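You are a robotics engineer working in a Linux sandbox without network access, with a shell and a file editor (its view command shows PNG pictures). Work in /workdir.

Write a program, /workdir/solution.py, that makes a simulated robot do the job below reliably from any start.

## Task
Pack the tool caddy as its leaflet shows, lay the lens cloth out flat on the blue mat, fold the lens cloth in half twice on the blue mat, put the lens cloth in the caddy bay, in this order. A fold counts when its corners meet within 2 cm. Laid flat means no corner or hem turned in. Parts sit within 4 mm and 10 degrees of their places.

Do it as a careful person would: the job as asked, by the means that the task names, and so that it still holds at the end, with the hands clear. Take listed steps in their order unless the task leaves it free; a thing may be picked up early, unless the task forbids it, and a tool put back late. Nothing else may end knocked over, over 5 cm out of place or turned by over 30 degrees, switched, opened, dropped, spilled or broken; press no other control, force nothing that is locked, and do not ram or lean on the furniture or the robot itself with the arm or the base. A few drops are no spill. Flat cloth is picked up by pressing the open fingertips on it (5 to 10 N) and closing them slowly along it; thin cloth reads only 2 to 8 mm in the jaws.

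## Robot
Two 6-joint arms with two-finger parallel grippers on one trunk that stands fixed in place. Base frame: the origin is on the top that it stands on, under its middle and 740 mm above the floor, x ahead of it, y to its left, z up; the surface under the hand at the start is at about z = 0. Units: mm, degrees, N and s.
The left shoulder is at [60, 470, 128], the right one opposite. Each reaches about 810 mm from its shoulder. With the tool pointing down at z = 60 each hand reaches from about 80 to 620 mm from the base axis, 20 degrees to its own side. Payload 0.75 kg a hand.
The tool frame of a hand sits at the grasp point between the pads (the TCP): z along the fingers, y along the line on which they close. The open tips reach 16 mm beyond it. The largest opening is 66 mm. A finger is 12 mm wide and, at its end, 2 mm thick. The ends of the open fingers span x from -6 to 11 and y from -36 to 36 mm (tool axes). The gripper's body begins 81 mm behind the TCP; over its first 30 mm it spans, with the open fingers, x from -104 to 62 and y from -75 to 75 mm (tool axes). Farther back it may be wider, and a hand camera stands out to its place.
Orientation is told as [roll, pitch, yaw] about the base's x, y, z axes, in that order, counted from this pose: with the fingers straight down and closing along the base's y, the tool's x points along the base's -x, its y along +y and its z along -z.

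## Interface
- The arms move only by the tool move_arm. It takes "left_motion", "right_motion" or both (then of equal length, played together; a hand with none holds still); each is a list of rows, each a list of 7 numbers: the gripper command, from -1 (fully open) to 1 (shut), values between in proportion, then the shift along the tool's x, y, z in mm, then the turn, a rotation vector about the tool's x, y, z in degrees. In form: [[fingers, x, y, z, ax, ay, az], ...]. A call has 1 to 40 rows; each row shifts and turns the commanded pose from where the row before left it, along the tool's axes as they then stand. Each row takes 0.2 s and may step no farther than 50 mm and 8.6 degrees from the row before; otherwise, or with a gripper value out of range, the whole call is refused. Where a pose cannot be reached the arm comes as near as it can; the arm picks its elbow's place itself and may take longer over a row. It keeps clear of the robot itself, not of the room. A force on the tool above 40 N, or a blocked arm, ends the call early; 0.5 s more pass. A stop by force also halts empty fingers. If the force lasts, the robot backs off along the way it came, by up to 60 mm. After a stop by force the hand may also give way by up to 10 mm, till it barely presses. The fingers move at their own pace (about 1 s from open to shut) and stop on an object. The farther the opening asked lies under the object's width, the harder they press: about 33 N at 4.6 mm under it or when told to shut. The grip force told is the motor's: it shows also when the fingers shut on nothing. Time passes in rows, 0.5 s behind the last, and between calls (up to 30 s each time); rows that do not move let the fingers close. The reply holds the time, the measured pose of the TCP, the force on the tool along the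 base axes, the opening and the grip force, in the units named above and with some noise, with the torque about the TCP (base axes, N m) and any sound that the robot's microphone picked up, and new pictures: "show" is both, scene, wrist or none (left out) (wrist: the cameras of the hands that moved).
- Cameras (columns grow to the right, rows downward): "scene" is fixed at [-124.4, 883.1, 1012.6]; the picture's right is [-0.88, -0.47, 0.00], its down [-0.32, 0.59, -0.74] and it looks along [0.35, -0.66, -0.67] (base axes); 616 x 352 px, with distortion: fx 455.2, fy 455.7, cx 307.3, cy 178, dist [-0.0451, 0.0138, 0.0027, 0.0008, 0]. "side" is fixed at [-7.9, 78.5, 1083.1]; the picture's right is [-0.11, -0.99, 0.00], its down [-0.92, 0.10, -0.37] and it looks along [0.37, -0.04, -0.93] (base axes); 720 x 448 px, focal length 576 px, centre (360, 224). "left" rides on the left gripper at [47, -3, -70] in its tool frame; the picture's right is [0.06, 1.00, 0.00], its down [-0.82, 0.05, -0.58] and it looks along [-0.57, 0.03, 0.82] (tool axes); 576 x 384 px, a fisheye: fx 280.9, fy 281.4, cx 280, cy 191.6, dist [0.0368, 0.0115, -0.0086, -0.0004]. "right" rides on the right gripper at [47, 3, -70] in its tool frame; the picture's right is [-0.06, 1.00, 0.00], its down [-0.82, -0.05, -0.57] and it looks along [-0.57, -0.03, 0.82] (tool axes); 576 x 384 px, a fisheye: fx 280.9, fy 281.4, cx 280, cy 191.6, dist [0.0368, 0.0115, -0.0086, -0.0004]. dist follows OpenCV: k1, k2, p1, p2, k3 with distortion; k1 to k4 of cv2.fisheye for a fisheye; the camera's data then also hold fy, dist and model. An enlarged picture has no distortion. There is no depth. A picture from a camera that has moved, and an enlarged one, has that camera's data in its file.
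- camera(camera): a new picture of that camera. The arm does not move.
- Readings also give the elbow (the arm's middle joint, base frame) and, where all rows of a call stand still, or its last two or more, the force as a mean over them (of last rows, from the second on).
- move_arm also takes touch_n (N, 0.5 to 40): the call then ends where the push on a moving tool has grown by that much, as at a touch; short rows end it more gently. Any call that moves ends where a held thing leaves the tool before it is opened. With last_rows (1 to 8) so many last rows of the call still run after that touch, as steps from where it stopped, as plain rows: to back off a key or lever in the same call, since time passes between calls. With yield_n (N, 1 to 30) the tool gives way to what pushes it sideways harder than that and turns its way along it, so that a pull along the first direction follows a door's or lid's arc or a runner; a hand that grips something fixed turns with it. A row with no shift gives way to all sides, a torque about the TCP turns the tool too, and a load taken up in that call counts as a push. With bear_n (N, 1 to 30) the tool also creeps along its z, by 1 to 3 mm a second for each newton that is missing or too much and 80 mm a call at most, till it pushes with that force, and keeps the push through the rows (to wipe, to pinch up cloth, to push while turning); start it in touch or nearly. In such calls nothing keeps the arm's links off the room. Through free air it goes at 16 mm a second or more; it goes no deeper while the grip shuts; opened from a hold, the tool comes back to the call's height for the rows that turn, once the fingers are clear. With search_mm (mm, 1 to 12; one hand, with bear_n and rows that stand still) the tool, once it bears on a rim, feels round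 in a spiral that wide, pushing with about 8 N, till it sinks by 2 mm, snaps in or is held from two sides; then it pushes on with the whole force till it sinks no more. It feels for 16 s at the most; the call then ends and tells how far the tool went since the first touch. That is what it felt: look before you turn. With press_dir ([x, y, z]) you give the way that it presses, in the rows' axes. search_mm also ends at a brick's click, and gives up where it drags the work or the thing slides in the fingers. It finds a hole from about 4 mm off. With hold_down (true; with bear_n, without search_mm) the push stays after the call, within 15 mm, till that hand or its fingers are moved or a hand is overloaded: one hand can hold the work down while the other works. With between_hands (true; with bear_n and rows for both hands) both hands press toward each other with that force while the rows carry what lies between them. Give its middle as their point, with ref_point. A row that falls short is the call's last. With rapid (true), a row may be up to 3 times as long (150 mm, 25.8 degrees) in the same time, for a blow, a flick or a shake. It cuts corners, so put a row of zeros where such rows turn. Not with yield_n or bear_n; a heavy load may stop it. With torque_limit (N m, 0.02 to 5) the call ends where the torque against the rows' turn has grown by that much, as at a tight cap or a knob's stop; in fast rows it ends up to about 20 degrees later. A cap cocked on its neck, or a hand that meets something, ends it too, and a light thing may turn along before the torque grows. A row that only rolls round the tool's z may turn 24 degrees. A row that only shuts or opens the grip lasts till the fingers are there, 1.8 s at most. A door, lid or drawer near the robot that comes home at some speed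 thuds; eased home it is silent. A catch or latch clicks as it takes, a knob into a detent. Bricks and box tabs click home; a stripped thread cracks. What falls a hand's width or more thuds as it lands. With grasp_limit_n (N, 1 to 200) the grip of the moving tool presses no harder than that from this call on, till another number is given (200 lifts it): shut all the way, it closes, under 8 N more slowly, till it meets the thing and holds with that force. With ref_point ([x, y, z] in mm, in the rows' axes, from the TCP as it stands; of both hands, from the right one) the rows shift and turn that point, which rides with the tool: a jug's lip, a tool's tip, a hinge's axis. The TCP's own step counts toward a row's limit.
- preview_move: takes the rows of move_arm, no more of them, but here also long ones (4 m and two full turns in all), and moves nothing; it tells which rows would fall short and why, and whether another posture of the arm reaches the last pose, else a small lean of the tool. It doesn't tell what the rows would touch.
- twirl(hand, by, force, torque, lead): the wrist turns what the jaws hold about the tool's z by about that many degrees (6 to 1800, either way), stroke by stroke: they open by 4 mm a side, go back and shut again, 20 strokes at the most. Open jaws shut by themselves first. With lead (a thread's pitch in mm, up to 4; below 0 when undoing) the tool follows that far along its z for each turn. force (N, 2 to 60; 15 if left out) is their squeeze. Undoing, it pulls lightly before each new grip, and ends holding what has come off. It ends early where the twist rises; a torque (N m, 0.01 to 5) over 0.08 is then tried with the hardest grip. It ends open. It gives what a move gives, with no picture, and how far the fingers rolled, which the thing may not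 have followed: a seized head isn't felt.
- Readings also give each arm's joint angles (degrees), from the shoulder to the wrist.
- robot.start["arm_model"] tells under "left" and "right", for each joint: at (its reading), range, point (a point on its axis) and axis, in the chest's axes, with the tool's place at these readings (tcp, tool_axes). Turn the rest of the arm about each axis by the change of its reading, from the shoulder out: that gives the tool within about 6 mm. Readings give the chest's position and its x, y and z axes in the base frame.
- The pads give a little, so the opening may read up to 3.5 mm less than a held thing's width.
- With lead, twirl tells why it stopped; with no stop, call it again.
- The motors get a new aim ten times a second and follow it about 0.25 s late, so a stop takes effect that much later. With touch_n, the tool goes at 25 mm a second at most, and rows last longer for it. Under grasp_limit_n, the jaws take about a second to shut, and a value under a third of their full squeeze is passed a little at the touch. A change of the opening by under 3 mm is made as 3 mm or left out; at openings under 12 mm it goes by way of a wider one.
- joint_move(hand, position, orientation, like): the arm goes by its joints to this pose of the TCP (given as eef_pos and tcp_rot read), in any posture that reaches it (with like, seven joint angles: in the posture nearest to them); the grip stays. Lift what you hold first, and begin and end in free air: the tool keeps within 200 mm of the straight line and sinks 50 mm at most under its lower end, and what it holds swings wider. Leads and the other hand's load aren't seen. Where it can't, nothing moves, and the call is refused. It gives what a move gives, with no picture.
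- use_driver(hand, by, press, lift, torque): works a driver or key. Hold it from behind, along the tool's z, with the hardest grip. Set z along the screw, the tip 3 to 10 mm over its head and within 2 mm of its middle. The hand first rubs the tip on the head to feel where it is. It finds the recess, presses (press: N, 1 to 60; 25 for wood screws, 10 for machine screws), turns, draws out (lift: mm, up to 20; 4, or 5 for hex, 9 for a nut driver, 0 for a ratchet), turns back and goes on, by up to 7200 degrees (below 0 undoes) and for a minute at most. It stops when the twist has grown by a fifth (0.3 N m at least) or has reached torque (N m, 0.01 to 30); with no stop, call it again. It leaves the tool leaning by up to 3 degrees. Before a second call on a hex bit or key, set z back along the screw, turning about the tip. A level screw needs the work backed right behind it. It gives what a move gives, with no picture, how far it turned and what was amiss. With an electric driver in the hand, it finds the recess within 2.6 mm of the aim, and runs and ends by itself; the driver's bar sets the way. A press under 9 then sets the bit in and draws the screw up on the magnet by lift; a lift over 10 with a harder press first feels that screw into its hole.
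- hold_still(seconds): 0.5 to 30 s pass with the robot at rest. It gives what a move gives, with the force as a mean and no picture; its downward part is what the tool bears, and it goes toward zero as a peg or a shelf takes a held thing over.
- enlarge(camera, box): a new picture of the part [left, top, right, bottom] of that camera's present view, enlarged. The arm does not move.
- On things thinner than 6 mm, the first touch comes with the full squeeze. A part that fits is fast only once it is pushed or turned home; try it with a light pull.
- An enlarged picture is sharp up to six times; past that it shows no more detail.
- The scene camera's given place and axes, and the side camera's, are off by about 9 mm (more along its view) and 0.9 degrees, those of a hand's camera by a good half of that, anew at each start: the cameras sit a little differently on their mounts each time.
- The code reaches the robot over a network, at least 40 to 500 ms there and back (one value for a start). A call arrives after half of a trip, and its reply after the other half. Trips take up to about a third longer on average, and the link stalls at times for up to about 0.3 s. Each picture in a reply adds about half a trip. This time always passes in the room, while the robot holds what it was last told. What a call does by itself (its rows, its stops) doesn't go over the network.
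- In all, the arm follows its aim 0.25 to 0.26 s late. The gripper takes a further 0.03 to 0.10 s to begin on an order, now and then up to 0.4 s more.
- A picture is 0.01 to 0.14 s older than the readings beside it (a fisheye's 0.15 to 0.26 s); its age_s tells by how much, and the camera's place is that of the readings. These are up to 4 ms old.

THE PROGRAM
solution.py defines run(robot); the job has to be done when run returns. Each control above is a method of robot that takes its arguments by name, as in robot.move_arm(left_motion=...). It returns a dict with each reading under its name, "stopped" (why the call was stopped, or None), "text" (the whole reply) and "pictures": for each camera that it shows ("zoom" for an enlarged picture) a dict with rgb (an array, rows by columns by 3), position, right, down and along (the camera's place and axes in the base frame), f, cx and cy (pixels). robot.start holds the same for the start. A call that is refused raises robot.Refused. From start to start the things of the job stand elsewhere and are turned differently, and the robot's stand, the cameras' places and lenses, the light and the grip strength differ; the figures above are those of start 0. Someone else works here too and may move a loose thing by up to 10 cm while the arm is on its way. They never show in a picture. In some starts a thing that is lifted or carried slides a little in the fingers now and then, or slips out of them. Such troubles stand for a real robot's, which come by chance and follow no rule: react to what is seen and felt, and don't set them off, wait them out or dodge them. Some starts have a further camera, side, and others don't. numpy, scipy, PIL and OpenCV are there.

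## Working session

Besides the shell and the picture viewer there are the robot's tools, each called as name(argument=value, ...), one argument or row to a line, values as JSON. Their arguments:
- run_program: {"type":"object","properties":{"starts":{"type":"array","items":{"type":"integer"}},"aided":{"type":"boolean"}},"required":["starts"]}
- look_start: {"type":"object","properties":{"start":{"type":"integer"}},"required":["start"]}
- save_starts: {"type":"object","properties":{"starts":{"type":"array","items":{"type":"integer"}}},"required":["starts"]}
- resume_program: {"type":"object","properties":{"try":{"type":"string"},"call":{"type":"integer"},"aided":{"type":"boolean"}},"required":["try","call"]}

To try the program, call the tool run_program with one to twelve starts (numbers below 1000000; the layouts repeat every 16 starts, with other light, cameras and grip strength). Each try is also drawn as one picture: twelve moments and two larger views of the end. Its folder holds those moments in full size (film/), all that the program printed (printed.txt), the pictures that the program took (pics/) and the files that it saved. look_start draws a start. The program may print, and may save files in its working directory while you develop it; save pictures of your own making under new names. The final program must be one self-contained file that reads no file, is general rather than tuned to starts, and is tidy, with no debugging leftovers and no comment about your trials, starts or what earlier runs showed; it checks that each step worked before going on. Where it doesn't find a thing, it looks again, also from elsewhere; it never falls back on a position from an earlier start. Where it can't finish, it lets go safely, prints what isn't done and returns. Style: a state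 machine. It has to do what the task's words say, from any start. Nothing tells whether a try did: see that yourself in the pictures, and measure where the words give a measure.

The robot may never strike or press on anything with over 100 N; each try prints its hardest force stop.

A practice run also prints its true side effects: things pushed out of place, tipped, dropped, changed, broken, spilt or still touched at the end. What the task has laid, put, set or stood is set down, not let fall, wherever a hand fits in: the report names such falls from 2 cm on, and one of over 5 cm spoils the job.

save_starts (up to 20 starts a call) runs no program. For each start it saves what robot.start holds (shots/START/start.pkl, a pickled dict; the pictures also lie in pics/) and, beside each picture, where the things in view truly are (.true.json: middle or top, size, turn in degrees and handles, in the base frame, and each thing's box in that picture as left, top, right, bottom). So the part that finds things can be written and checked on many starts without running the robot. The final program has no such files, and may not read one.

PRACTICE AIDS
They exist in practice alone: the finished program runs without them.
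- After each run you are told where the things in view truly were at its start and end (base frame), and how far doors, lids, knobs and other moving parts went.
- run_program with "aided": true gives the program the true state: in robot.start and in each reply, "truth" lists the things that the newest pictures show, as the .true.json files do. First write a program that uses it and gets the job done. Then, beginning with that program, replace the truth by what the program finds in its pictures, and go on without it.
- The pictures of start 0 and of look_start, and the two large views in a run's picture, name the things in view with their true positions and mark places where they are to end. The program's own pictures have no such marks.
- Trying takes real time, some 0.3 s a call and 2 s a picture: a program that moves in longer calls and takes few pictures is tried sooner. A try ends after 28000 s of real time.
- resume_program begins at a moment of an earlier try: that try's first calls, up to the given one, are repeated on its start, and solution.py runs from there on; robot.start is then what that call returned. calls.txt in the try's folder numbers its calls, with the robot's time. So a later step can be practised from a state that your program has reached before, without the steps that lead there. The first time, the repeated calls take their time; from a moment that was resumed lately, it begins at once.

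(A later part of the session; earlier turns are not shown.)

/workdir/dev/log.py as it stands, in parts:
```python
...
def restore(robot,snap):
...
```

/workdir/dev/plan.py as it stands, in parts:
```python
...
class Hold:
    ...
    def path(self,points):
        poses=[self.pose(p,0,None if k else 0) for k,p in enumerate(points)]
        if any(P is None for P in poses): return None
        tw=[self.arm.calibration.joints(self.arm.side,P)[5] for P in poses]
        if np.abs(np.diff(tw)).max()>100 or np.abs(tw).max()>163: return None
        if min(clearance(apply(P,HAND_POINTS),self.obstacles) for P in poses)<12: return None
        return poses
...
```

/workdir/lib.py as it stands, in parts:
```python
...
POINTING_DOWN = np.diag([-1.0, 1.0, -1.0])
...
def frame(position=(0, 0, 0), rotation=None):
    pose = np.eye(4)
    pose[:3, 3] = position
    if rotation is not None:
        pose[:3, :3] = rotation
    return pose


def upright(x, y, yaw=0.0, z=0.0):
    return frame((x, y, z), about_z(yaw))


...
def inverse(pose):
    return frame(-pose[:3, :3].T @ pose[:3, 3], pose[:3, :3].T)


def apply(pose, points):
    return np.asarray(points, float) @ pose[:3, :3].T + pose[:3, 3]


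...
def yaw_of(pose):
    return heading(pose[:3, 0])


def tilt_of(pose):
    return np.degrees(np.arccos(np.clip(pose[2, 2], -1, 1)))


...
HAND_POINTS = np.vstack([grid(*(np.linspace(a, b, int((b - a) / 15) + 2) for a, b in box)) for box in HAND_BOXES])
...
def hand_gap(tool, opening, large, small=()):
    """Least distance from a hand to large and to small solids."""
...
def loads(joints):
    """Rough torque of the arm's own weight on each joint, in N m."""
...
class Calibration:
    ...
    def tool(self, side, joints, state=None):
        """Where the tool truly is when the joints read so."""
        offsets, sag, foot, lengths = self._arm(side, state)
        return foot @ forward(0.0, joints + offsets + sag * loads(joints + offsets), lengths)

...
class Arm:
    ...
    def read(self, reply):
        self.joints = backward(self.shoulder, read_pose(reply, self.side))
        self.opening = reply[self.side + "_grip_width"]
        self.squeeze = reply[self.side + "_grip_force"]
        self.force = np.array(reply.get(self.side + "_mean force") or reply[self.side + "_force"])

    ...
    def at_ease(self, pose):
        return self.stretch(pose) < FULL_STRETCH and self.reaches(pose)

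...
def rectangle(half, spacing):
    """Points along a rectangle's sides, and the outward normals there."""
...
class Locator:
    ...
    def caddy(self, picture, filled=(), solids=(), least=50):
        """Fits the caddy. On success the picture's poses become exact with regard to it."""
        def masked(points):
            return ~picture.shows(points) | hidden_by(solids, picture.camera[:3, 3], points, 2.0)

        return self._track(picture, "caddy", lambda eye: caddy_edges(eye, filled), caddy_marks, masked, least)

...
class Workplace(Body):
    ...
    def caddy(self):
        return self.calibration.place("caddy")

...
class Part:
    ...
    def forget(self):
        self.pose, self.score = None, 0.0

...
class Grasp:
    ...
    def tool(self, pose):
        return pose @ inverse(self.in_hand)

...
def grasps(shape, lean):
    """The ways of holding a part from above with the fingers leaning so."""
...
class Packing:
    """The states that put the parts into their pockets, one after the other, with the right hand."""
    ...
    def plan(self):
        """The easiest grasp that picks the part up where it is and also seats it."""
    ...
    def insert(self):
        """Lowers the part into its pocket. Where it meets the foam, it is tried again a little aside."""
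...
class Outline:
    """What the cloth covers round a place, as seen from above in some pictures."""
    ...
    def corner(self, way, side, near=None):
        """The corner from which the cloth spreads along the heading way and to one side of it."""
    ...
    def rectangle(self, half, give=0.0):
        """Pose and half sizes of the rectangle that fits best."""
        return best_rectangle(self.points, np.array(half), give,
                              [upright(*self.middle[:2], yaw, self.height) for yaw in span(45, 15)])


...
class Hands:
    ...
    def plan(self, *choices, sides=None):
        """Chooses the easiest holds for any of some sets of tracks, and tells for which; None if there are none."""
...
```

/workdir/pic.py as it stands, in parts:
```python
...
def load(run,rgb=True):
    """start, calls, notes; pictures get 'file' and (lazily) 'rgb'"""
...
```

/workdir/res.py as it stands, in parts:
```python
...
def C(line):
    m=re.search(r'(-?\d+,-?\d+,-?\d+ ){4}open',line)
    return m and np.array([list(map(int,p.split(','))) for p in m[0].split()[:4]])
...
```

View /workdir/tmp/a.png

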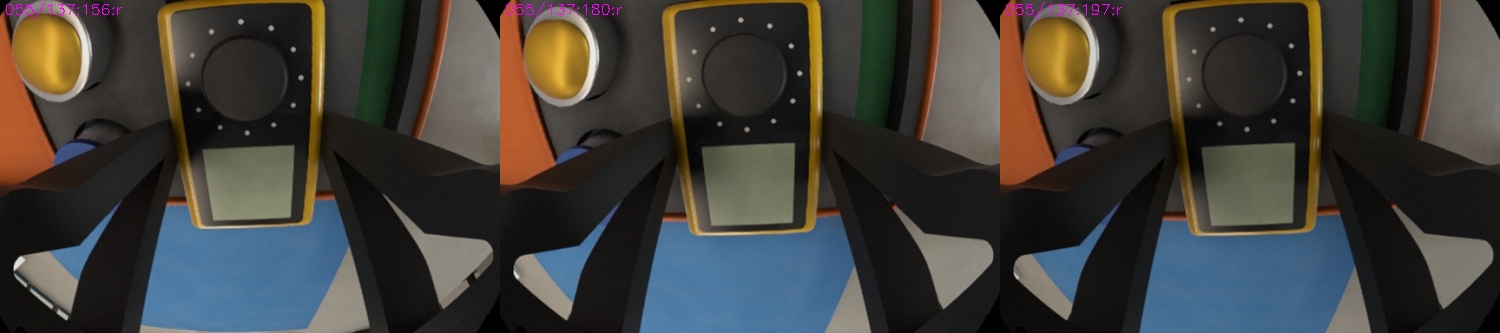

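```bash
cd /workdir; cat dry2.sh; cat src/c_robot.py
```

```text
#!/bin/bash
printf '%b\n' "$1" > tmp/v.py; python3 build.py dev/log.py dev/why.py dev/full.py dev/x10.py tmp/v.py; python3 - <<'F' 2>&1 | grep -v '^{}' | tail -5
import sys; sys.argv=['x']
exec(open('dryc.py').read().split("for s in map")[0])
S.FROM='inspect'
for s in (1,0,7):
    S.LOG['f']=open(f'tmp/dry{s}.txt','w'); S.run(Fake(s))
F
for s in 1 0 7; do awk '/>> fold_once/{f=1} f' tmp/dry$s.txt | grep -E "plan 0 .*'r'.*'l'|plan [01] .*'l'.*'r'|fitted .* aside -?[1-9]" | sed -e 's/.*plan . //' -e 's/.*aside//' | tr '\n' ' '; echo; done


# ---------------------------------------------------------------- the robot

UPPER_ARM, FOREARM, HAND_LENGTH, ELBOW_OFFSET = 305.9, 300.0, 199.7, 11.22
JOINT_LOW = np.array([-170.0, -100.0, 15.0, -80.0, 8.0, -168.0])
JOINT_HIGH = np.array([170.0, 68.0, 172.0, 80.0, 123.0, 168.0])
WIDEST, FULL_STRETCH = 66.0, 588.0
CAMERA_PLACE = np.array([47.0, 0.0, -70.0])

# A finger in tool axes, with y counted outward from its gripping face.
TIP = np.array([3.9, 0.0, 15.0])
TIP_NEAR, TIP_FAR = np.array([8.86, 1.62, 15.0]), np.array([-1.03, -0.1, 15.0])
RISE_NEAR, RISE_FAR = np.array([0.2, 0.446, -1.0]), np.array([-0.363, 0.103, -1.0])
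FINGER = [
    Solid([(near[0] if a else far[0], near[1] if b else far[1], near[2])
           for near, far in ((TIP_NEAR + d * RISE_NEAR, TIP_FAR + d * RISE_FAR) for d in (0, 80))
           for a in (0, 1) for b in (0, 1)]),
    Solid(np.vstack([grid((-20, 19), (6, 27), (-35,)), grid((-26, 29), (7, 33), (-47,)),
                     grid((-30, 29), (9, 40), (-65,)), grid((-30, 20), (9, 42), (-81,))])),
]
# The rest of the hand: the fingers' rail, the block on its back, the camera and the wrist.
HAND_BOXES = (((-25, 25), (-75, 75), (-108, -81)), ((-104, -20), (-27, 27), (-135, -81)),
              ((30, 62), (-17, 17), (-100, -64)), ((-32, 32), (-36, 36), (-215, -100)))
HAND = [block(*box, spacing=500) for box in HAND_BOXES]
HAND_POINTS = np.vstack([grid(*(np.linspace(a, b, int((b - a) / 15) + 2) for a, b in box)) for box in HAND_BOXES])


def finger_frames(opening):
    return [frame((0, sign * opening / 2, 0), np.diag([1.0, sign, 1.0])) for sign in (-1, 1)]


def hand_points(tool, opening):
    """Points all over a hand at a pose."""
    fingers = [apply(place, solid.points[::2]) for place in finger_frames(opening) for solid in FINGER]
    return apply(tool, np.vstack(fingers + [HAND_POINTS]))


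def hand_solids(tool, opening):
    fingers = [solid.placed(tool @ place) for place in finger_frames(opening) for solid in FINGER]
    return fingers + [solid.placed(tool) for solid in HAND]


def hand_gap(tool, opening, large, small=()):
    """Least distance from a hand to large and to small solids."""
    near = [solid for solid in small if solid.distance(tool[None, :3, 3])[0] < 150]
    points = hand_points(tool, opening)
    gap = clearance(points, [*large, *near])
    if near:
        gap = min(gap, clearance(np.vstack([solid.points for solid in near]), hand_solids(tool, opening)))
    return gap


def fingers_at(point, yaw, lean=0.0, roll=0.0, opening=0.0):
    """Tool pose with the fingertips' middle over a point and their lowest corner at its height.

    The fingers lean toward where the camera looks, and roll to the left of that.
    """
    ahead = about_z(yaw)[:, 0]
    rotation = turn(ahead * roll) @ hand_pose((0, 0, 0), yaw, ahead[:2] * lean)[:3, :3]
    lift = 5 * abs(rotation[2, 0]) + opening / 2 * abs(rotation[2, 1])
    return frame(point + lift * UP - rotation @ TIP, rotation)


def gaze(target, distance, yaw, ahead=0.0, aside=0.0, slant=42.0):
    """Tool pose from which the hand's camera sees a target, slant degrees off the fingers' line.

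    The fingers lean by ahead toward where the camera looks, and by aside to the left of that.
    """
    rotation = hand_pose((0, 0, 0), yaw, about_z(yaw) @ (ahead, aside, 0))[:3, :3]
    sight = about_y(-slant)[:, 2]
    return frame(target - rotation @ (distance * sight + CAMERA_PLACE), rotation)


def forward(shoulder, joints, lengths=(UPPER_ARM, FOREARM)):
    """Tool pose at the six joint angles, from the waist to the wrist's twist."""
    waist = about_z(joints[0])
    forearm = waist @ about_y(joints[1] + joints[2])
    hand = forearm @ about_z(joints[3]) @ about_y(joints[4]) @ about_z(joints[5])
    elbow = shoulder + lengths[0] * (waist @ about_y(joints[1] + ELBOW_OFFSET))[:, 2]
    return frame(elbow + lengths[1] * forearm[:, 2] + HAND_LENGTH * hand[:, 2], hand)


def backward(shoulder, pose, lengths=(UPPER_ARM, FOREARM)):
    """Joint angles for a tool pose, elbow up. Out of reach, the arm is stretched toward it."""
    wrist = pose[:3, 3] - HAND_LENGTH * pose[:3, 2] - shoulder
    reach = np.linalg.norm(wrist)
    slope = np.degrees(np.arctan2(np.hypot(wrist[0], wrist[1]), wrist[2]))
    upper, fore = (np.degrees(np.arccos(np.clip((a * a + reach ** 2 - b * b) / (2 * a * reach), -1, 1)))
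                   for a, b in (lengths, lengths[::-1]))
    hand = (about_z(heading(wrist)) @ about_y(slope + fore)).T @ pose[:3, :3]
    return np.array([heading(wrist), slope - upper - ELBOW_OFFSET, upper + fore + ELBOW_OFFSET,
                     heading(hand[:, 2]), tilt_of(hand), heading((-hand[2, 0], hand[2, 1]))])


def loads(joints):
    """Rough torque of the arm's own weight on each joint, in N m."""
    upper, fore = np.radians([joints[1] + ELBOW_OFFSET, joints[1] + joints[2]])
    roll, pitch = np.radians(joints[3:5])
    hand = np.sin(fore) * np.cos(pitch) + np.cos(fore) * np.cos(roll) * np.sin(pitch)
    elbow = 3.5 * np.sin(fore) + 0.7 * hand
    on_pitch = np.sin(fore) * np.cos(roll) * np.cos(pitch) + np.cos(fore) * np.sin(pitch)
    on_roll = -np.sin(fore) * np.sin(roll) * np.sin(pitch)
    return np.array([0, elbow + 6.3 * np.sin(upper), elbow, 0.7 * on_roll, 0.7 * on_pitch, 0])


class Calibration:
    """Kalman filter over what the readings leave out, and over the places of caddy and mat.

    An arm's errors are its joint offsets, the shift and tilt of its foot, the shift and turn of
    its camera's mount, the sag of its joints under load, and the lengths of its two links.
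    """

    ARM_GUESS = np.r_[np.zeros(20), -0.45, -0.48, 0.0, 0.4, 1.0]
    ARM_SPREAD = np.r_[1.0, 0.7, 0.7, 2.5, 2.5, 3.0, 5, 5, 2, 0.3, 0.3, 5, 5, 5, 0.45, 0.45, 0.45,
                       0.001, 0.05, 0.1, 0.3, 0.3, 0.001, 1.0, 1.0]
    WOBBLE = np.array([0.4, 0.4, 0.4, 0.1, 0.1, 0.1])

    def __init__(self, start):
        size = len(self.ARM_SPREAD)
        self.part = {"right": slice(0, size), "left": slice(size, 2 * size),
                     "caddy": slice(2 * size, 2 * size + 3), "mat": slice(2 * size + 3, 2 * size + 6)}
        self.state = np.r_[self.ARM_GUESS, self.ARM_GUESS, np.zeros(6)]
        self.covariance = np.diag(np.r_[self.ARM_SPREAD, self.ARM_SPREAD, np.ones(6)] ** 2)
        self.shoulder, self.mount = {}, {}
        for side in ("left", "right"):
            self.shoulder[side] = np.add(start["arm_model"][side]["point"][1], start["chest position"])
            data = start["pictures"][side]
            axes = Rotation.from_matrix(np.c_[data["right"], data["down"], data["along"]])
            self.mount[side] = inverse(read_pose(start, side)) @ frame(data["position"], axes.as_matrix())

    def _arm(self, side, state=None):
        errors = (self.state if state is None else state)[self.part[side]]
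        foot = frame(self.shoulder[side] + errors[6:9], turn(np.r_[errors[9:11], 0]))
        return errors[:6], errors[17:23], foot, errors[23:25] + (UPPER_ARM, FOREARM)

    def tool(self, side, joints, state=None):
        """Where the tool truly is when the joints read so."""
        offsets, sag, foot, lengths = self._arm(side, state)
        return foot @ forward(0.0, joints + offsets + sag * loads(joints + offsets), lengths)

    def joints(self, side, tool):
        """What the joints must read for the tool to truly be at a pose."""
        offsets, sag, foot, lengths = self._arm(side)
        joints = backward(0.0, inverse(foot) @ tool, lengths)
        return joints - sag * loads(joints) - offsets

    def camera_in_tool(self, side, state=None):
        errors = (self.state if state is None else state)[self.part[side]]
        return frame(self.mount[side][:3, 3] + errors[11:14], turn(errors[14:17]) @ self.mount[side][:3, :3])

    def place(self, name, state=None):
        return upright(*(self.state if state is None else state)[self.part[name]])

    def put(self, name, pose, spread=(12.0, 12.0, 3.0)):
        """Forgets where a thing was and takes it to be near a pose."""
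        part = self.part[name]
        self.state[part] = pose[0, 3], pose[1, 3], yaw_of(pose)
        self.covariance[part, :] = self.covariance[:, part] = 0
        self.covariance[part, part] = np.diag(np.square(spread))

    def loosen(self, name, spread):
        """Allows for a thing having been nudged."""
        self.covariance[self.part[name], self.part[name]] += np.diag(np.square(spread))

    def refresh(self, picture):
        picture.tool = self.tool(picture.side, picture.joints)
        picture.camera = picture.tool @ self.camera_in_tool(picture.side)

    def expect(self, picture, thing):
        """Expected pose of a thing in a picture, its covariance, and its slopes to the state.

        The thing is "caddy", "mat", "fingers", or a pose that is taken as exact.
        """
        self.refresh(picture)

        def seen(state, wobble=np.zeros(6)):
            mount = self.camera_in_tool(picture.side, state)
            if isinstance(thing, str) and thing == "fingers":
                return inverse(mount @ step(0.1 * wobble))
            target = self.place(thing, state) if isinstance(thing, str) else thing
            return inverse(self.tool(picture.side, picture.joints, state) @ step(wobble) @ mount) @ target

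        now = seen(self.state)
        slopes = np.stack([step_between(now, seen(self.state + 0.01 * axis)) / 0.01
                           for axis in np.eye(len(self.state))], 1)
        noise = np.stack([step_between(now, seen(self.state, axis)) for axis in np.diag(self.WOBBLE)], 1)
        return picture.camera @ now, slopes @ self.covariance @ slopes.T + noise @ noise.T, slopes

    def learn(self, fit, spread, slopes):
        gain = self.covariance @ slopes.T @ np.linalg.inv(spread)
        self.state = self.state + gain @ fit.change
        self.covariance = self.covariance - gain @ (spread - fit.spread) @ gain.T


def read_pose(reply, side):
    rotation = Rotation.from_euler("xyz", reply[side + "_tcp_rot"], degrees=True).as_matrix()
    return frame(reply[side + "_eef_pos"], rotation @ POINTING_DOWN)


class Friction:
    """How far each joint's command must lead it to move it, either way. Learnt on the go."""

    BASE = np.array([[-0.11, -0.68, -0.2, -0.1, -0.22, -0.1], [0.11, 0.26, 0.08, 0.1, 0.24, 0.1]])
    PER_LOAD = np.array([[0, -0.25, -0.18, 0, 0, 0], [0, -0.07, 0.0, 0, 0, 0]])

    def __init__(self):
        self.learnt = np.zeros((2, 6))

    def lead(self, joints, ways):
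        """Leads for joints that turn down (-1), rest (0) or turn up (1)."""
        down, up = self.BASE + self.PER_LOAD * loads(joints) + self.learnt
        return (up + down) / 2 + ways * np.maximum(up - down, 0) / 2

    def learn(self, wanted, reached, ways):
        for row, way in enumerate((-1, 1)):
            self.learnt[row] += 0.2 * (ways == way) * np.clip(wanted - reached, -0.4, 0.4)
        self.learnt = np.clip(self.learnt, -1.2, 1.2)


class Arm:
    """One arm, moved in true poses."""

    def __init__(self, robot, calibration, side):
        self.robot, self.calibration, self.side = robot, calibration, side
        self.shoulder = calibration.shoulder[side]
        self.friction = Friction()
        self.grip = -1.0
        self.read(robot.start)
        self.lose_aim()

    def read(self, reply):
        self.joints = backward(self.shoulder, read_pose(reply, self.side))
        self.opening = reply[self.side + "_grip_width"]
        self.squeeze = reply[self.side + "_grip_force"]
        self.force = np.array(reply.get(self.side + "_mean force") or reply[self.side + "_force"])

    @property
    def pose(self):
        return self.calibration.tool(self.side, self.joints)

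    @property
    def tip(self):
        return apply(self.pose, TIP)

    @property
    def solids(self):
        return hand_solids(self.pose, self.opening)

    def reaches(self, pose):
        joints = self.calibration.joints(self.side, pose)
        return bool((joints >= JOINT_LOW).all() and (joints <= JOINT_HIGH).all())

    def stretch(self, pose):
        """Distance from the shoulder to the wrist."""
        return np.linalg.norm(pose[:3, 3] - HAND_LENGTH * pose[:3, 2] - self.shoulder)

    def at_ease(self, pose):
        return self.stretch(pose) < FULL_STRETCH and self.reaches(pose)

    def foot_gap(self, pose, opening):
        """About how much nearer to its own foot the arm would still let the hand come."""
        balls = apply(pose, np.array([(0, 20 + opening / 2, -32), (0, -20 - opening / 2, -32), (-10, 0, -180)]))
        offsets = balls - level([self.shoulder] * 3, 0) - np.minimum(balls[:, 2:], 45) * UP
        return (np.linalg.norm(offsets, axis=1) - (138, 138, 212)).min()

    def eased(self, pose):
        """The pose, leaning outward or inward about the fingertips as far as it takes to reach it."""
        tip = apply(pose, TIP)
        axis = np.cross(unit((tip - self.shoulder) * (1, 1, 0)), UP)
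        leaning = (frame(tip, turn(axis * angle) @ pose[:3, :3]) @ frame(-TIP)
                   for angle in sorted(span(44, 2), key=abs))
        return next(filter(self.at_ease, leaning), pose)

    def twist(self, pose):
        return self.calibration.joints(self.side, pose)[5]

    def set_opening(self, width):
        self.grip = float(np.clip(1 - 2 * width / WIDEST, -1, 1))

    def lose_aim(self):
        """After a stop, the arm's command is only known to be near where the arm is."""
        self.aim, self.lost = self.joints.copy(), True

    def reset_aim(self):
        """Gives the arm a known command again."""
        aim = self.joints + self.friction.lead(self.joints, 0)
        pose = forward(self.shoulder, aim)
        angles = Rotation.from_matrix(pose[:3, :3] @ POINTING_DOWN).as_euler("xyz", degrees=True)
        try:
            reply = self.robot.joint_move(hand=self.side, position=pose[:3, 3].tolist(), orientation=angles.tolist())
        except self.robot.Refused:
            return
        self.read(reply)
        self.aim, self.lost = aim, bool(reply["stopped"])

    def _polar(self, pose):
        """Bearing, radius, height, lean and twist of a pose, as seen from the shoulder."""
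        offset = pose[:3, 3] - self.shoulder
        hand = about_z(-heading(offset)) @ pose[:3, :3]
        axis = np.cross(-UP, hand[:, 2])
        lean = unit(axis) * np.degrees(np.arctan2(np.linalg.norm(axis), -hand[2, 2]))
        twist = yaw_of(POINTING_DOWN @ turn(-lean) @ hand)
        twist += 360 * round((self.twist(pose) - twist) / 360)
        return np.r_[heading(offset), np.hypot(*offset[:2]), offset[2], lean, twist]

    def line(self, start, end, pace, swing=False, count=None):
        """Poses from start to end, pace apart: straight, or swinging round the shoulder."""
        a, b = self._polar(start), self._polar(end)
        length = max(np.linalg.norm(end[:3, 3] - start[:3, 3]), swing * abs(b[0] - a[0]) * 5)
        turning = np.linalg.norm(b[3:] - a[3:]) + abs(b[0] - a[0]) * swing
        poses = []
        for share in np.linspace(0, 1, (count or int(max(length / pace, turning / 7)) + 1) + 1)[1:]:
            c = a + share * (b - a)
            position = self.shoulder + about_z(c[0]) @ (c[1], 0, c[2])
            if not swing:
                position = start[:3, 3] + share * (end[:3, 3] - start[:3, 3])
            bearing = about_z(heading(position - self.shoulder))
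            poses.append(frame(position, bearing @ turn(c[3:6]) @ POINTING_DOWN @ about_z(c[6])))
        return poses

    def routes(self, start, end, pace):
        """Ways of swinging from start to end: the direct one, then others that keep nearer the shoulder."""
        offsets = [(pose[:3, 3] - self.shoulder) * (1, 1, 0) for pose in (start, end)]
        for pull in (0, 70, 140, 220):
            most = max(250.0, max(map(np.linalg.norm, offsets)) - pull)
            inner = [self.eased(moved(pose, unit(offset) * min(0.0, most - np.linalg.norm(offset)))) if pull else pose
                     for pose, offset in zip((start, end), offsets)]
            corners = [start, *inner, end]
            yield [pose for a, b in zip(corners, corners[1:]) if not np.allclose(a, b)
                   for pose in self.line(a, b, pace, swing=True)] or [end]

    def through(self, poses, pace, swing=False):
        corners = [self.pose] + list(poses)
        return [pose for a, b in zip(corners, corners[1:]) for pose in self.line(a, b, pace, swing)]

    @property
    def stiffness(self):
        """Force in N with which the tool presses for each mm that it is sent into the table."""
        return min(5.0, 3.5e5 / np.sum((self.pose[:2, 3] - self.shoulder[:2]) ** 2))

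    def aims(self, poses, relax=True):
        """Joint commands that lead the arm along the poses; relaxed, it ends without any lead."""
        anchor, ways, aims = self.joints.copy(), np.zeros(6), []
        for pose in poses:
            joints = np.clip(self.calibration.joints(self.side, pose), JOINT_LOW - 2, JOINT_HIGH + 2)
            turning = np.abs(joints - anchor) > 0.04
            ways = np.where(turning, np.sign(joints - anchor), ways)
            anchor = np.where(turning, joints, anchor)
            aims.append(joints + self.friction.lead(joints, ways))
        self.wanted = joints, ways
        return aims + [aims[-1]] * 2 + [joints + self.friction.lead(joints, 0 if relax else ways)]

    def rows(self, start, end, count):
        poses = [forward(self.shoulder, joints) for joints in np.linspace(start, end, count + 1)]
        return np.array([step_between(a, b) for a, b in zip(poses, poses[1:])])

    def picture(self, reply):
        tool = self.pose
        return Picture(reply["pictures"][self.side], self.side, self.joints, self.opening, tool,
                       tool @ self.calibration.camera_in_tool(self.side))


class Body:
    """Both arms, and the calls that move them."""

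    def __init__(self, robot):
        self.robot = robot
        self.calibration = Calibration(robot.start)
        self.left, self.right = (Arm(robot, self.calibration, side) for side in ("left", "right"))
        self.reply = robot.start

    def play(self, aims, look=False, grips=None, **options):
        """Plays joint commands, a list for each arm, together. Tells whether they ran through."""
        rows = {arm: [] for arm in aims}
        last = {arm: arm.aim for arm in aims}
        for index in range(max(map(len, aims.values()))):
            goal = {arm: path[min(index, len(path) - 1)] for arm, path in aims.items()}
            for count in itertools.count(1):
                pieces = {arm: arm.rows(last[arm], goal[arm], count) for arm in aims}
                if all((np.linalg.norm(piece.reshape(-1, 2, 3), axis=2) < (45.0, 8.0)).all() for piece in pieces.values()):
                    break
            for arm in aims:
                if grips and arm in grips:
                    arm.grip = float(grips[arm][min(index, len(grips[arm]) - 1)])
                rows[arm] += [[arm.grip] + row for row in pieces[arm].round(5).tolist()]
            last = goal
        total = len(next(iter(rows.values())))
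        for first in range(0, total, 40):
            call = {arm.side + "_motion": rows[arm][first:first + 40] for arm in aims}
            if look and first + 40 >= total:
                call["show"] = "wrist"
            self.take(self.robot.move_arm(**call, **options))
            if self.reply["stopped"] or "out of reach" in self.reply["text"]:
                for arm in aims:
                    arm.lose_aim()
                return False
        for arm in aims:
            arm.aim = last[arm]
        return True

    def take(self, reply):
        self.reply = reply
        self.left.read(reply)
        self.right.read(reply)

    def follow(self, paths, look=False, free=True, **options):
        """Leads each arm along its poses. In free air, the outcome teaches it its friction."""
        crowded = len(paths) > 1 and "out of reach" in self.reply["text"]     # a joint move might then flip the wrist
        for arm in paths:
            if free and arm.lost and not crowded:
                arm.reset_aim()
        done = self.play({arm: arm.aims(poses, free) for arm, poses in paths.items()}, look, **options)
        for arm in paths:
            if done and free and not arm.lost:
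                arm.friction.learn(arm.wanted[0], arm.joints, arm.wanted[1])
        return done

    def move(self, arm, *poses, pace=25.0, swing=False, **options):
        return self.follow({arm: arm.through(poses, pace, swing)}, **options)

    def settle(self, arm, pose, across=0.5, along=1.0, angle=0.4, tries=6):
        """Corrects the tool's pose in small moves until it is as close as asked."""
        for _ in range(tries + 1):
            shift = pose[:3, 3] - arm.pose[:3, 3]
            twist = np.linalg.norm(step_between(arm.pose, pose)[3:])
            if np.hypot(*shift[:2]) < across and abs(shift[2]) < along and twist < angle:
                return True
            if not self.move(arm, pose, pace=8):
                break
        return False

    def wait(self, arm, rows=1, **options):
        return self.play({arm: [arm.aim] * rows}, **options)

    def grip(self, arms, width, rows=3, **options):
        """Moves the fingers evenly to a width, and gives them the time to get there."""
        starts = {arm: arm.grip for arm in arms}
        for arm in arms:
            arm.set_opening(width)
        grips = {arm: np.linspace(starts[arm], arm.grip, rows + 1)[1:] for arm in arms}
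        return self.play({arm: [arm.aim] * (rows + 2) for arm in arms}, grips=grips, **options)

    def look(self, arm):
        """A picture from the arm's camera, with the arm at rest."""
        while arm.side not in self.reply.get("pictures", ()) or self.reply is self.robot.start:
            self.wait(arm, look=True)
        picture = arm.picture(self.reply)
        self.reply = {**self.reply, "pictures": {name: data for name, data in self.reply["pictures"].items()
                                                 if name != arm.side}}
        return picture
```

```bash
cd /workdir; cat > tmp/opt.py <<'E'
import subprocess,re,numpy as np,itertools,sys
T=subprocess.run(['python3','res.py',*sys.argv[1:]],capture_output=True,text=True).stdout
F,E=[],[]
for l in T.splitlines():
    m=re.findall(r'(?:F2|end) z\d+ (\S+) (\S+) (\S+) ',l)
    if len(m)>=2 and 'X' not in l:
        F.append([[0,0]]+[list(map(int,p.split(',')))[:2] for p in m[-2]]); E.append([[0,0]]+[list(map(int,p.split(',')))[:2] for p in m[-1]])
F,E=np.array(F,float),np.array(E,float); print(len(F),'F2',F.mean(0).round(1).tolist(),F.std(0).round(1).tolist()); print('end',E.mean(0).round(1).tolist(),E.std(0).round(1).tolist())
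rng=np.random.default_rng(0)
def sp(c): return np.linalg.norm(c[...,:,None,:]-c[...,None,:,:],axis=-1).max((-1,-2))
N=rng.normal(0,3,(400,1,1,2))
for dx in (-2,0,2,4,6,8):
    row=[]
    for dy in (-9,-6,-3,0,3):
        s=np.array([0,0,1,1])[:,None]*(np.array([dx,dy])+N)
        row.append('%.2f/%.2f'%((sp(F+s)<=20).mean(),(sp(E+s)<=20).mean()))
    print(dx,*row)
E
python3 tmp/opt.py 055; cat > tmp/q.py <<'E'
import sys; sys.path.insert(0,'.')
import pic, pickle, numpy as np
from lib import *
for run in ['055_start%d'%k for k in range(129,141)]+['054_start%d'%k for k in range(117,126)]:
    start,calls,notes=pickle.load(open('runs/%s/log.pkl'%run,'rb'))
    state=None; out=[]
    for n in notes:
        if n[1]=='state': state=n[2]
        if n[1]=='outline' and state=='inspect' and n[3]:
            o=Outline.__new__(Outline); o.points=n[2].astype(float); o.height=3.; o.middle=o.points.mean(0); o.depth=lambda p:0.
            sq,half=o.rectangle((121,121)); C=n[3][0]
            if n[3][1]<0.9: continue
            cs=np.array([o.corner(yaw_of(sq)+t,1).point for t in (0,90,180,270)])
            tc=np.array([C[np.linalg.norm(C-c,axis=1).argmin()] for c in cs])
            d=lambda c:np.linalg.norm((c[0]-c[2])[:2])-np.linalg.norm((c[1]-c[3])[:2])
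            # from the sides: slope of the mean side lines
            loc=apply(inverse(sq),o.points)[:,:2]; sl=[]
            for ax in (0,1):
                for sg in (-1,1):
                    p=loc[(sg*loc[:,ax]>95)&(np.abs(loc[:,1-ax])<100)]; sl.append(np.polyfit(p[:,1-ax],p[:,ax],1)[0])
            out.append('%+.0f/%+.0f/%+.0f'%(d(tc),d(cs),sum(sl)/2*339.4))
    print(run[-3:],*out)
E
python3 tmp/q.py
```

```text
11 F2 [[0.0, 0.0], [2.8, -2.5], [0.9, 7.5], [-7.4, 3.8]] [[0.0, 0.0], [7.4, 7.0], [6.9, 4.4], [6.9, 10.7]]
end [[0.0, 0.0], [-0.5, -3.6], [-2.0, 5.7], [-10.4, 4.5]] [[0.0, 0.0], [7.2, 8.7], [6.8, 5.8], [10.1, 13.1]]
-2 0.63/0.53 0.66/0.51 0.63/0.48 0.54/0.42 0.42/0.31
0 0.67/0.56 0.71/0.56 0.68/0.53 0.58/0.46 0.47/0.33
2 0.69/0.58 0.72/0.58 0.69/0.56 0.60/0.48 0.49/0.34
4 0.69/0.58 0.72/0.59 0.68/0.57 0.59/0.48 0.49/0.35
6 0.66/0.57 0.68/0.58 0.64/0.55 0.56/0.47 0.47/0.33
8 0.63/0.56 0.63/0.57 0.59/0.53 0.52/0.44 0.45/0.31
129 -15/-14/-20 -12/-14/-19
130 -12/-12/-17
131 -3/-7/-11
132 +17/+11/+8 +14/+8/+9 +7/+7/+10
133 +15/+10/+5
134 -17/-12/-14
135 -18/-11/-13 -9/-3/-3 -18/-11/-15
136 +10/+9/+11
137 -43/-25/-35 -41/-23/-33 -28/-11/-12
138 +21/+11/+13
139 -13/-10/-13 -13/-10/-12
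140 -22/-14/-27 -13/-5/-12
117 -16/-15/-20 -7/-9/-11
118 -11/-11/-10 -10/-9/-8 -7/-7/-5
119 -14/-13/-19 -8/-9/-14
120 -4/-12/-13
121 -14/-14/-19
122 -13/-11/-14
123 -16/-12/-17
124 -12/-13/-12
125 -18/-12/-16
```

```bash
cd /workdir; grep -h -A14 ">> lift" runs/05[45]*/say.txt runs/04[78]*/say.txt | grep "pinch l at .* r at" | python3 -c "
import sys,re,numpy as np
g=[]
for l in sys.stdin:
    a,b=[np.array(list(map(int,p.split(',')))) for p in re.findall(r'at (\S+)',l)]; g.append(int(np.linalg.norm(a-b)))
print(sorted(g))"
cat > tmp/wall.py <<'E'
import sys; sys.path.insert(0,'.')
import pickle, numpy as np
exec(open('lib.py').read()); exec(open('dev/log.py').read())
start,calls,notes=pickle.load(open('runs/055_start134/log.pkl','rb'))
snap_=[n for n in notes if n[1]=='snap'][1]
class R: pass
r=R(); r.start=start
w=restore(r,pickle.loads(snap_[2])); p=Packing(w,None); print(w.caddy[:3,3])
for k in (0,1,4,5,7,8,9):
  part=p.part=p.parts[k]; row=[]
  for x,y in ((740,-548),(750,-548),(758,-548),(766,-548),(775,-548),(770,-400)):
    for q in p.parts: q.forget()
    part.pose=upright(x,y,20); g=p.plan()
    row.append('-' if g is None else '%s%d'%('F' if g.seat is None else 'S',180-tilt_of(g.tool(part.pose))))
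  print(part.pocket,part.shape.size,part.shape.grip_height,row)
part=p.part=p.parts[0]; part.pose=upright(758,-548)
for lean in range(24,60,6):
    for g in grasps(part.shape,lean):
        T=g.tool(part.pose)
        if w.right.at_ease(T): print(lean,round(yaw_of(T@frame(rotation=POINTING_DOWN))),round(hand_gap(T,44,p.fixed),1),round(apply(T,HAND_POINTS)[:,2].min()),end=' | ')
E
python3 tmp/wall.py; python3 - <<'E'
import sys; sys.path.insert(0,'/workdir')
import pic
st,calls=pic.load('055_start134')[:2]
print({t['name']:(t.get('centre'),t.get('size')) for t in st['truth'] if t['name'] in('table','wall','worktop') or 'spool' in t['name'] or 'cad' in t['name']}); print([t['name'] for t in st['truth']])
E
```

```text
[180, 196, 197, 198, 200, 202, 203, 204, 204, 205, 206, 206, 207, 207, 207, 207, 207, 207, 208, 208, 208, 208, 209, 210, 210, 210, 210, 210, 210, 211, 211, 211, 211, 211, 211, 212, 212, 213, 213, 214, 217, 218, 220, 221]
[ 396.6950445  -187.62987848    0.        ]
black spool (32, 32, 34) 17 ['S36', 'S36', 'F41', 'F41', '-', '-']
red spool (32, 32, 34) 17 ['S36', 'S36', 'F41', 'F41', '-', '-']
flux bottle (28, 28, 78) 26 ['S36', 'S36', 'F41', 'F41', '-', '-']
right battery (17, 26, 48) 24 ['S36', 'F41', 'F41', '-', '-', '-']
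multimeter (84, 50, 29) 14 ['S36', 'F41', 'F41', '-', '-', '-']
tip pack (28, 24, 34) 17 ['S36', 'F41', 'F41', '-', '-', '-']
solder pump (140, 21, 21) 5 ['S36', 'S36', 'F41', 'F54', '-', '-']
42 0 0.6 40 | 42 15 -5.7 40 | 42 -30 -10.2 40 | 42 -15 -5.7 40 | 48 0 13.3 30 | 48 15 7.9 30 | 48 -30 2.4 30 | 48 -15 7.9 30 | 54 0 13.3 20 | 54 15 7.8 20 | 54 30 2.9 20 | 54 -45 -1.2 20 | 54 -30 2.8 20 | 54 -15 7.7 20 | {'solder spool': ([250.0, -359.0, 15.0], [40.0, 40.0, 30.0]), 'wire spool': ([706.0, -495.0, 17.0], [32.0, 32.0, 34.0]), 'caddy bay': (None, [200.0, 164.0])}
['solder pump', 'tip pack', 'pocket multimeter', 'meter battery', 'meter battery', 'flux bottle', 'solder spool', 'tip cleaner', 'wire spool', 'wire spool', 'lens cloth', 'blue mat', 'caddy bay', 'brown mailer right back ear', 'brown mailer right outer wall', 'brown mailer right lid wing']
```

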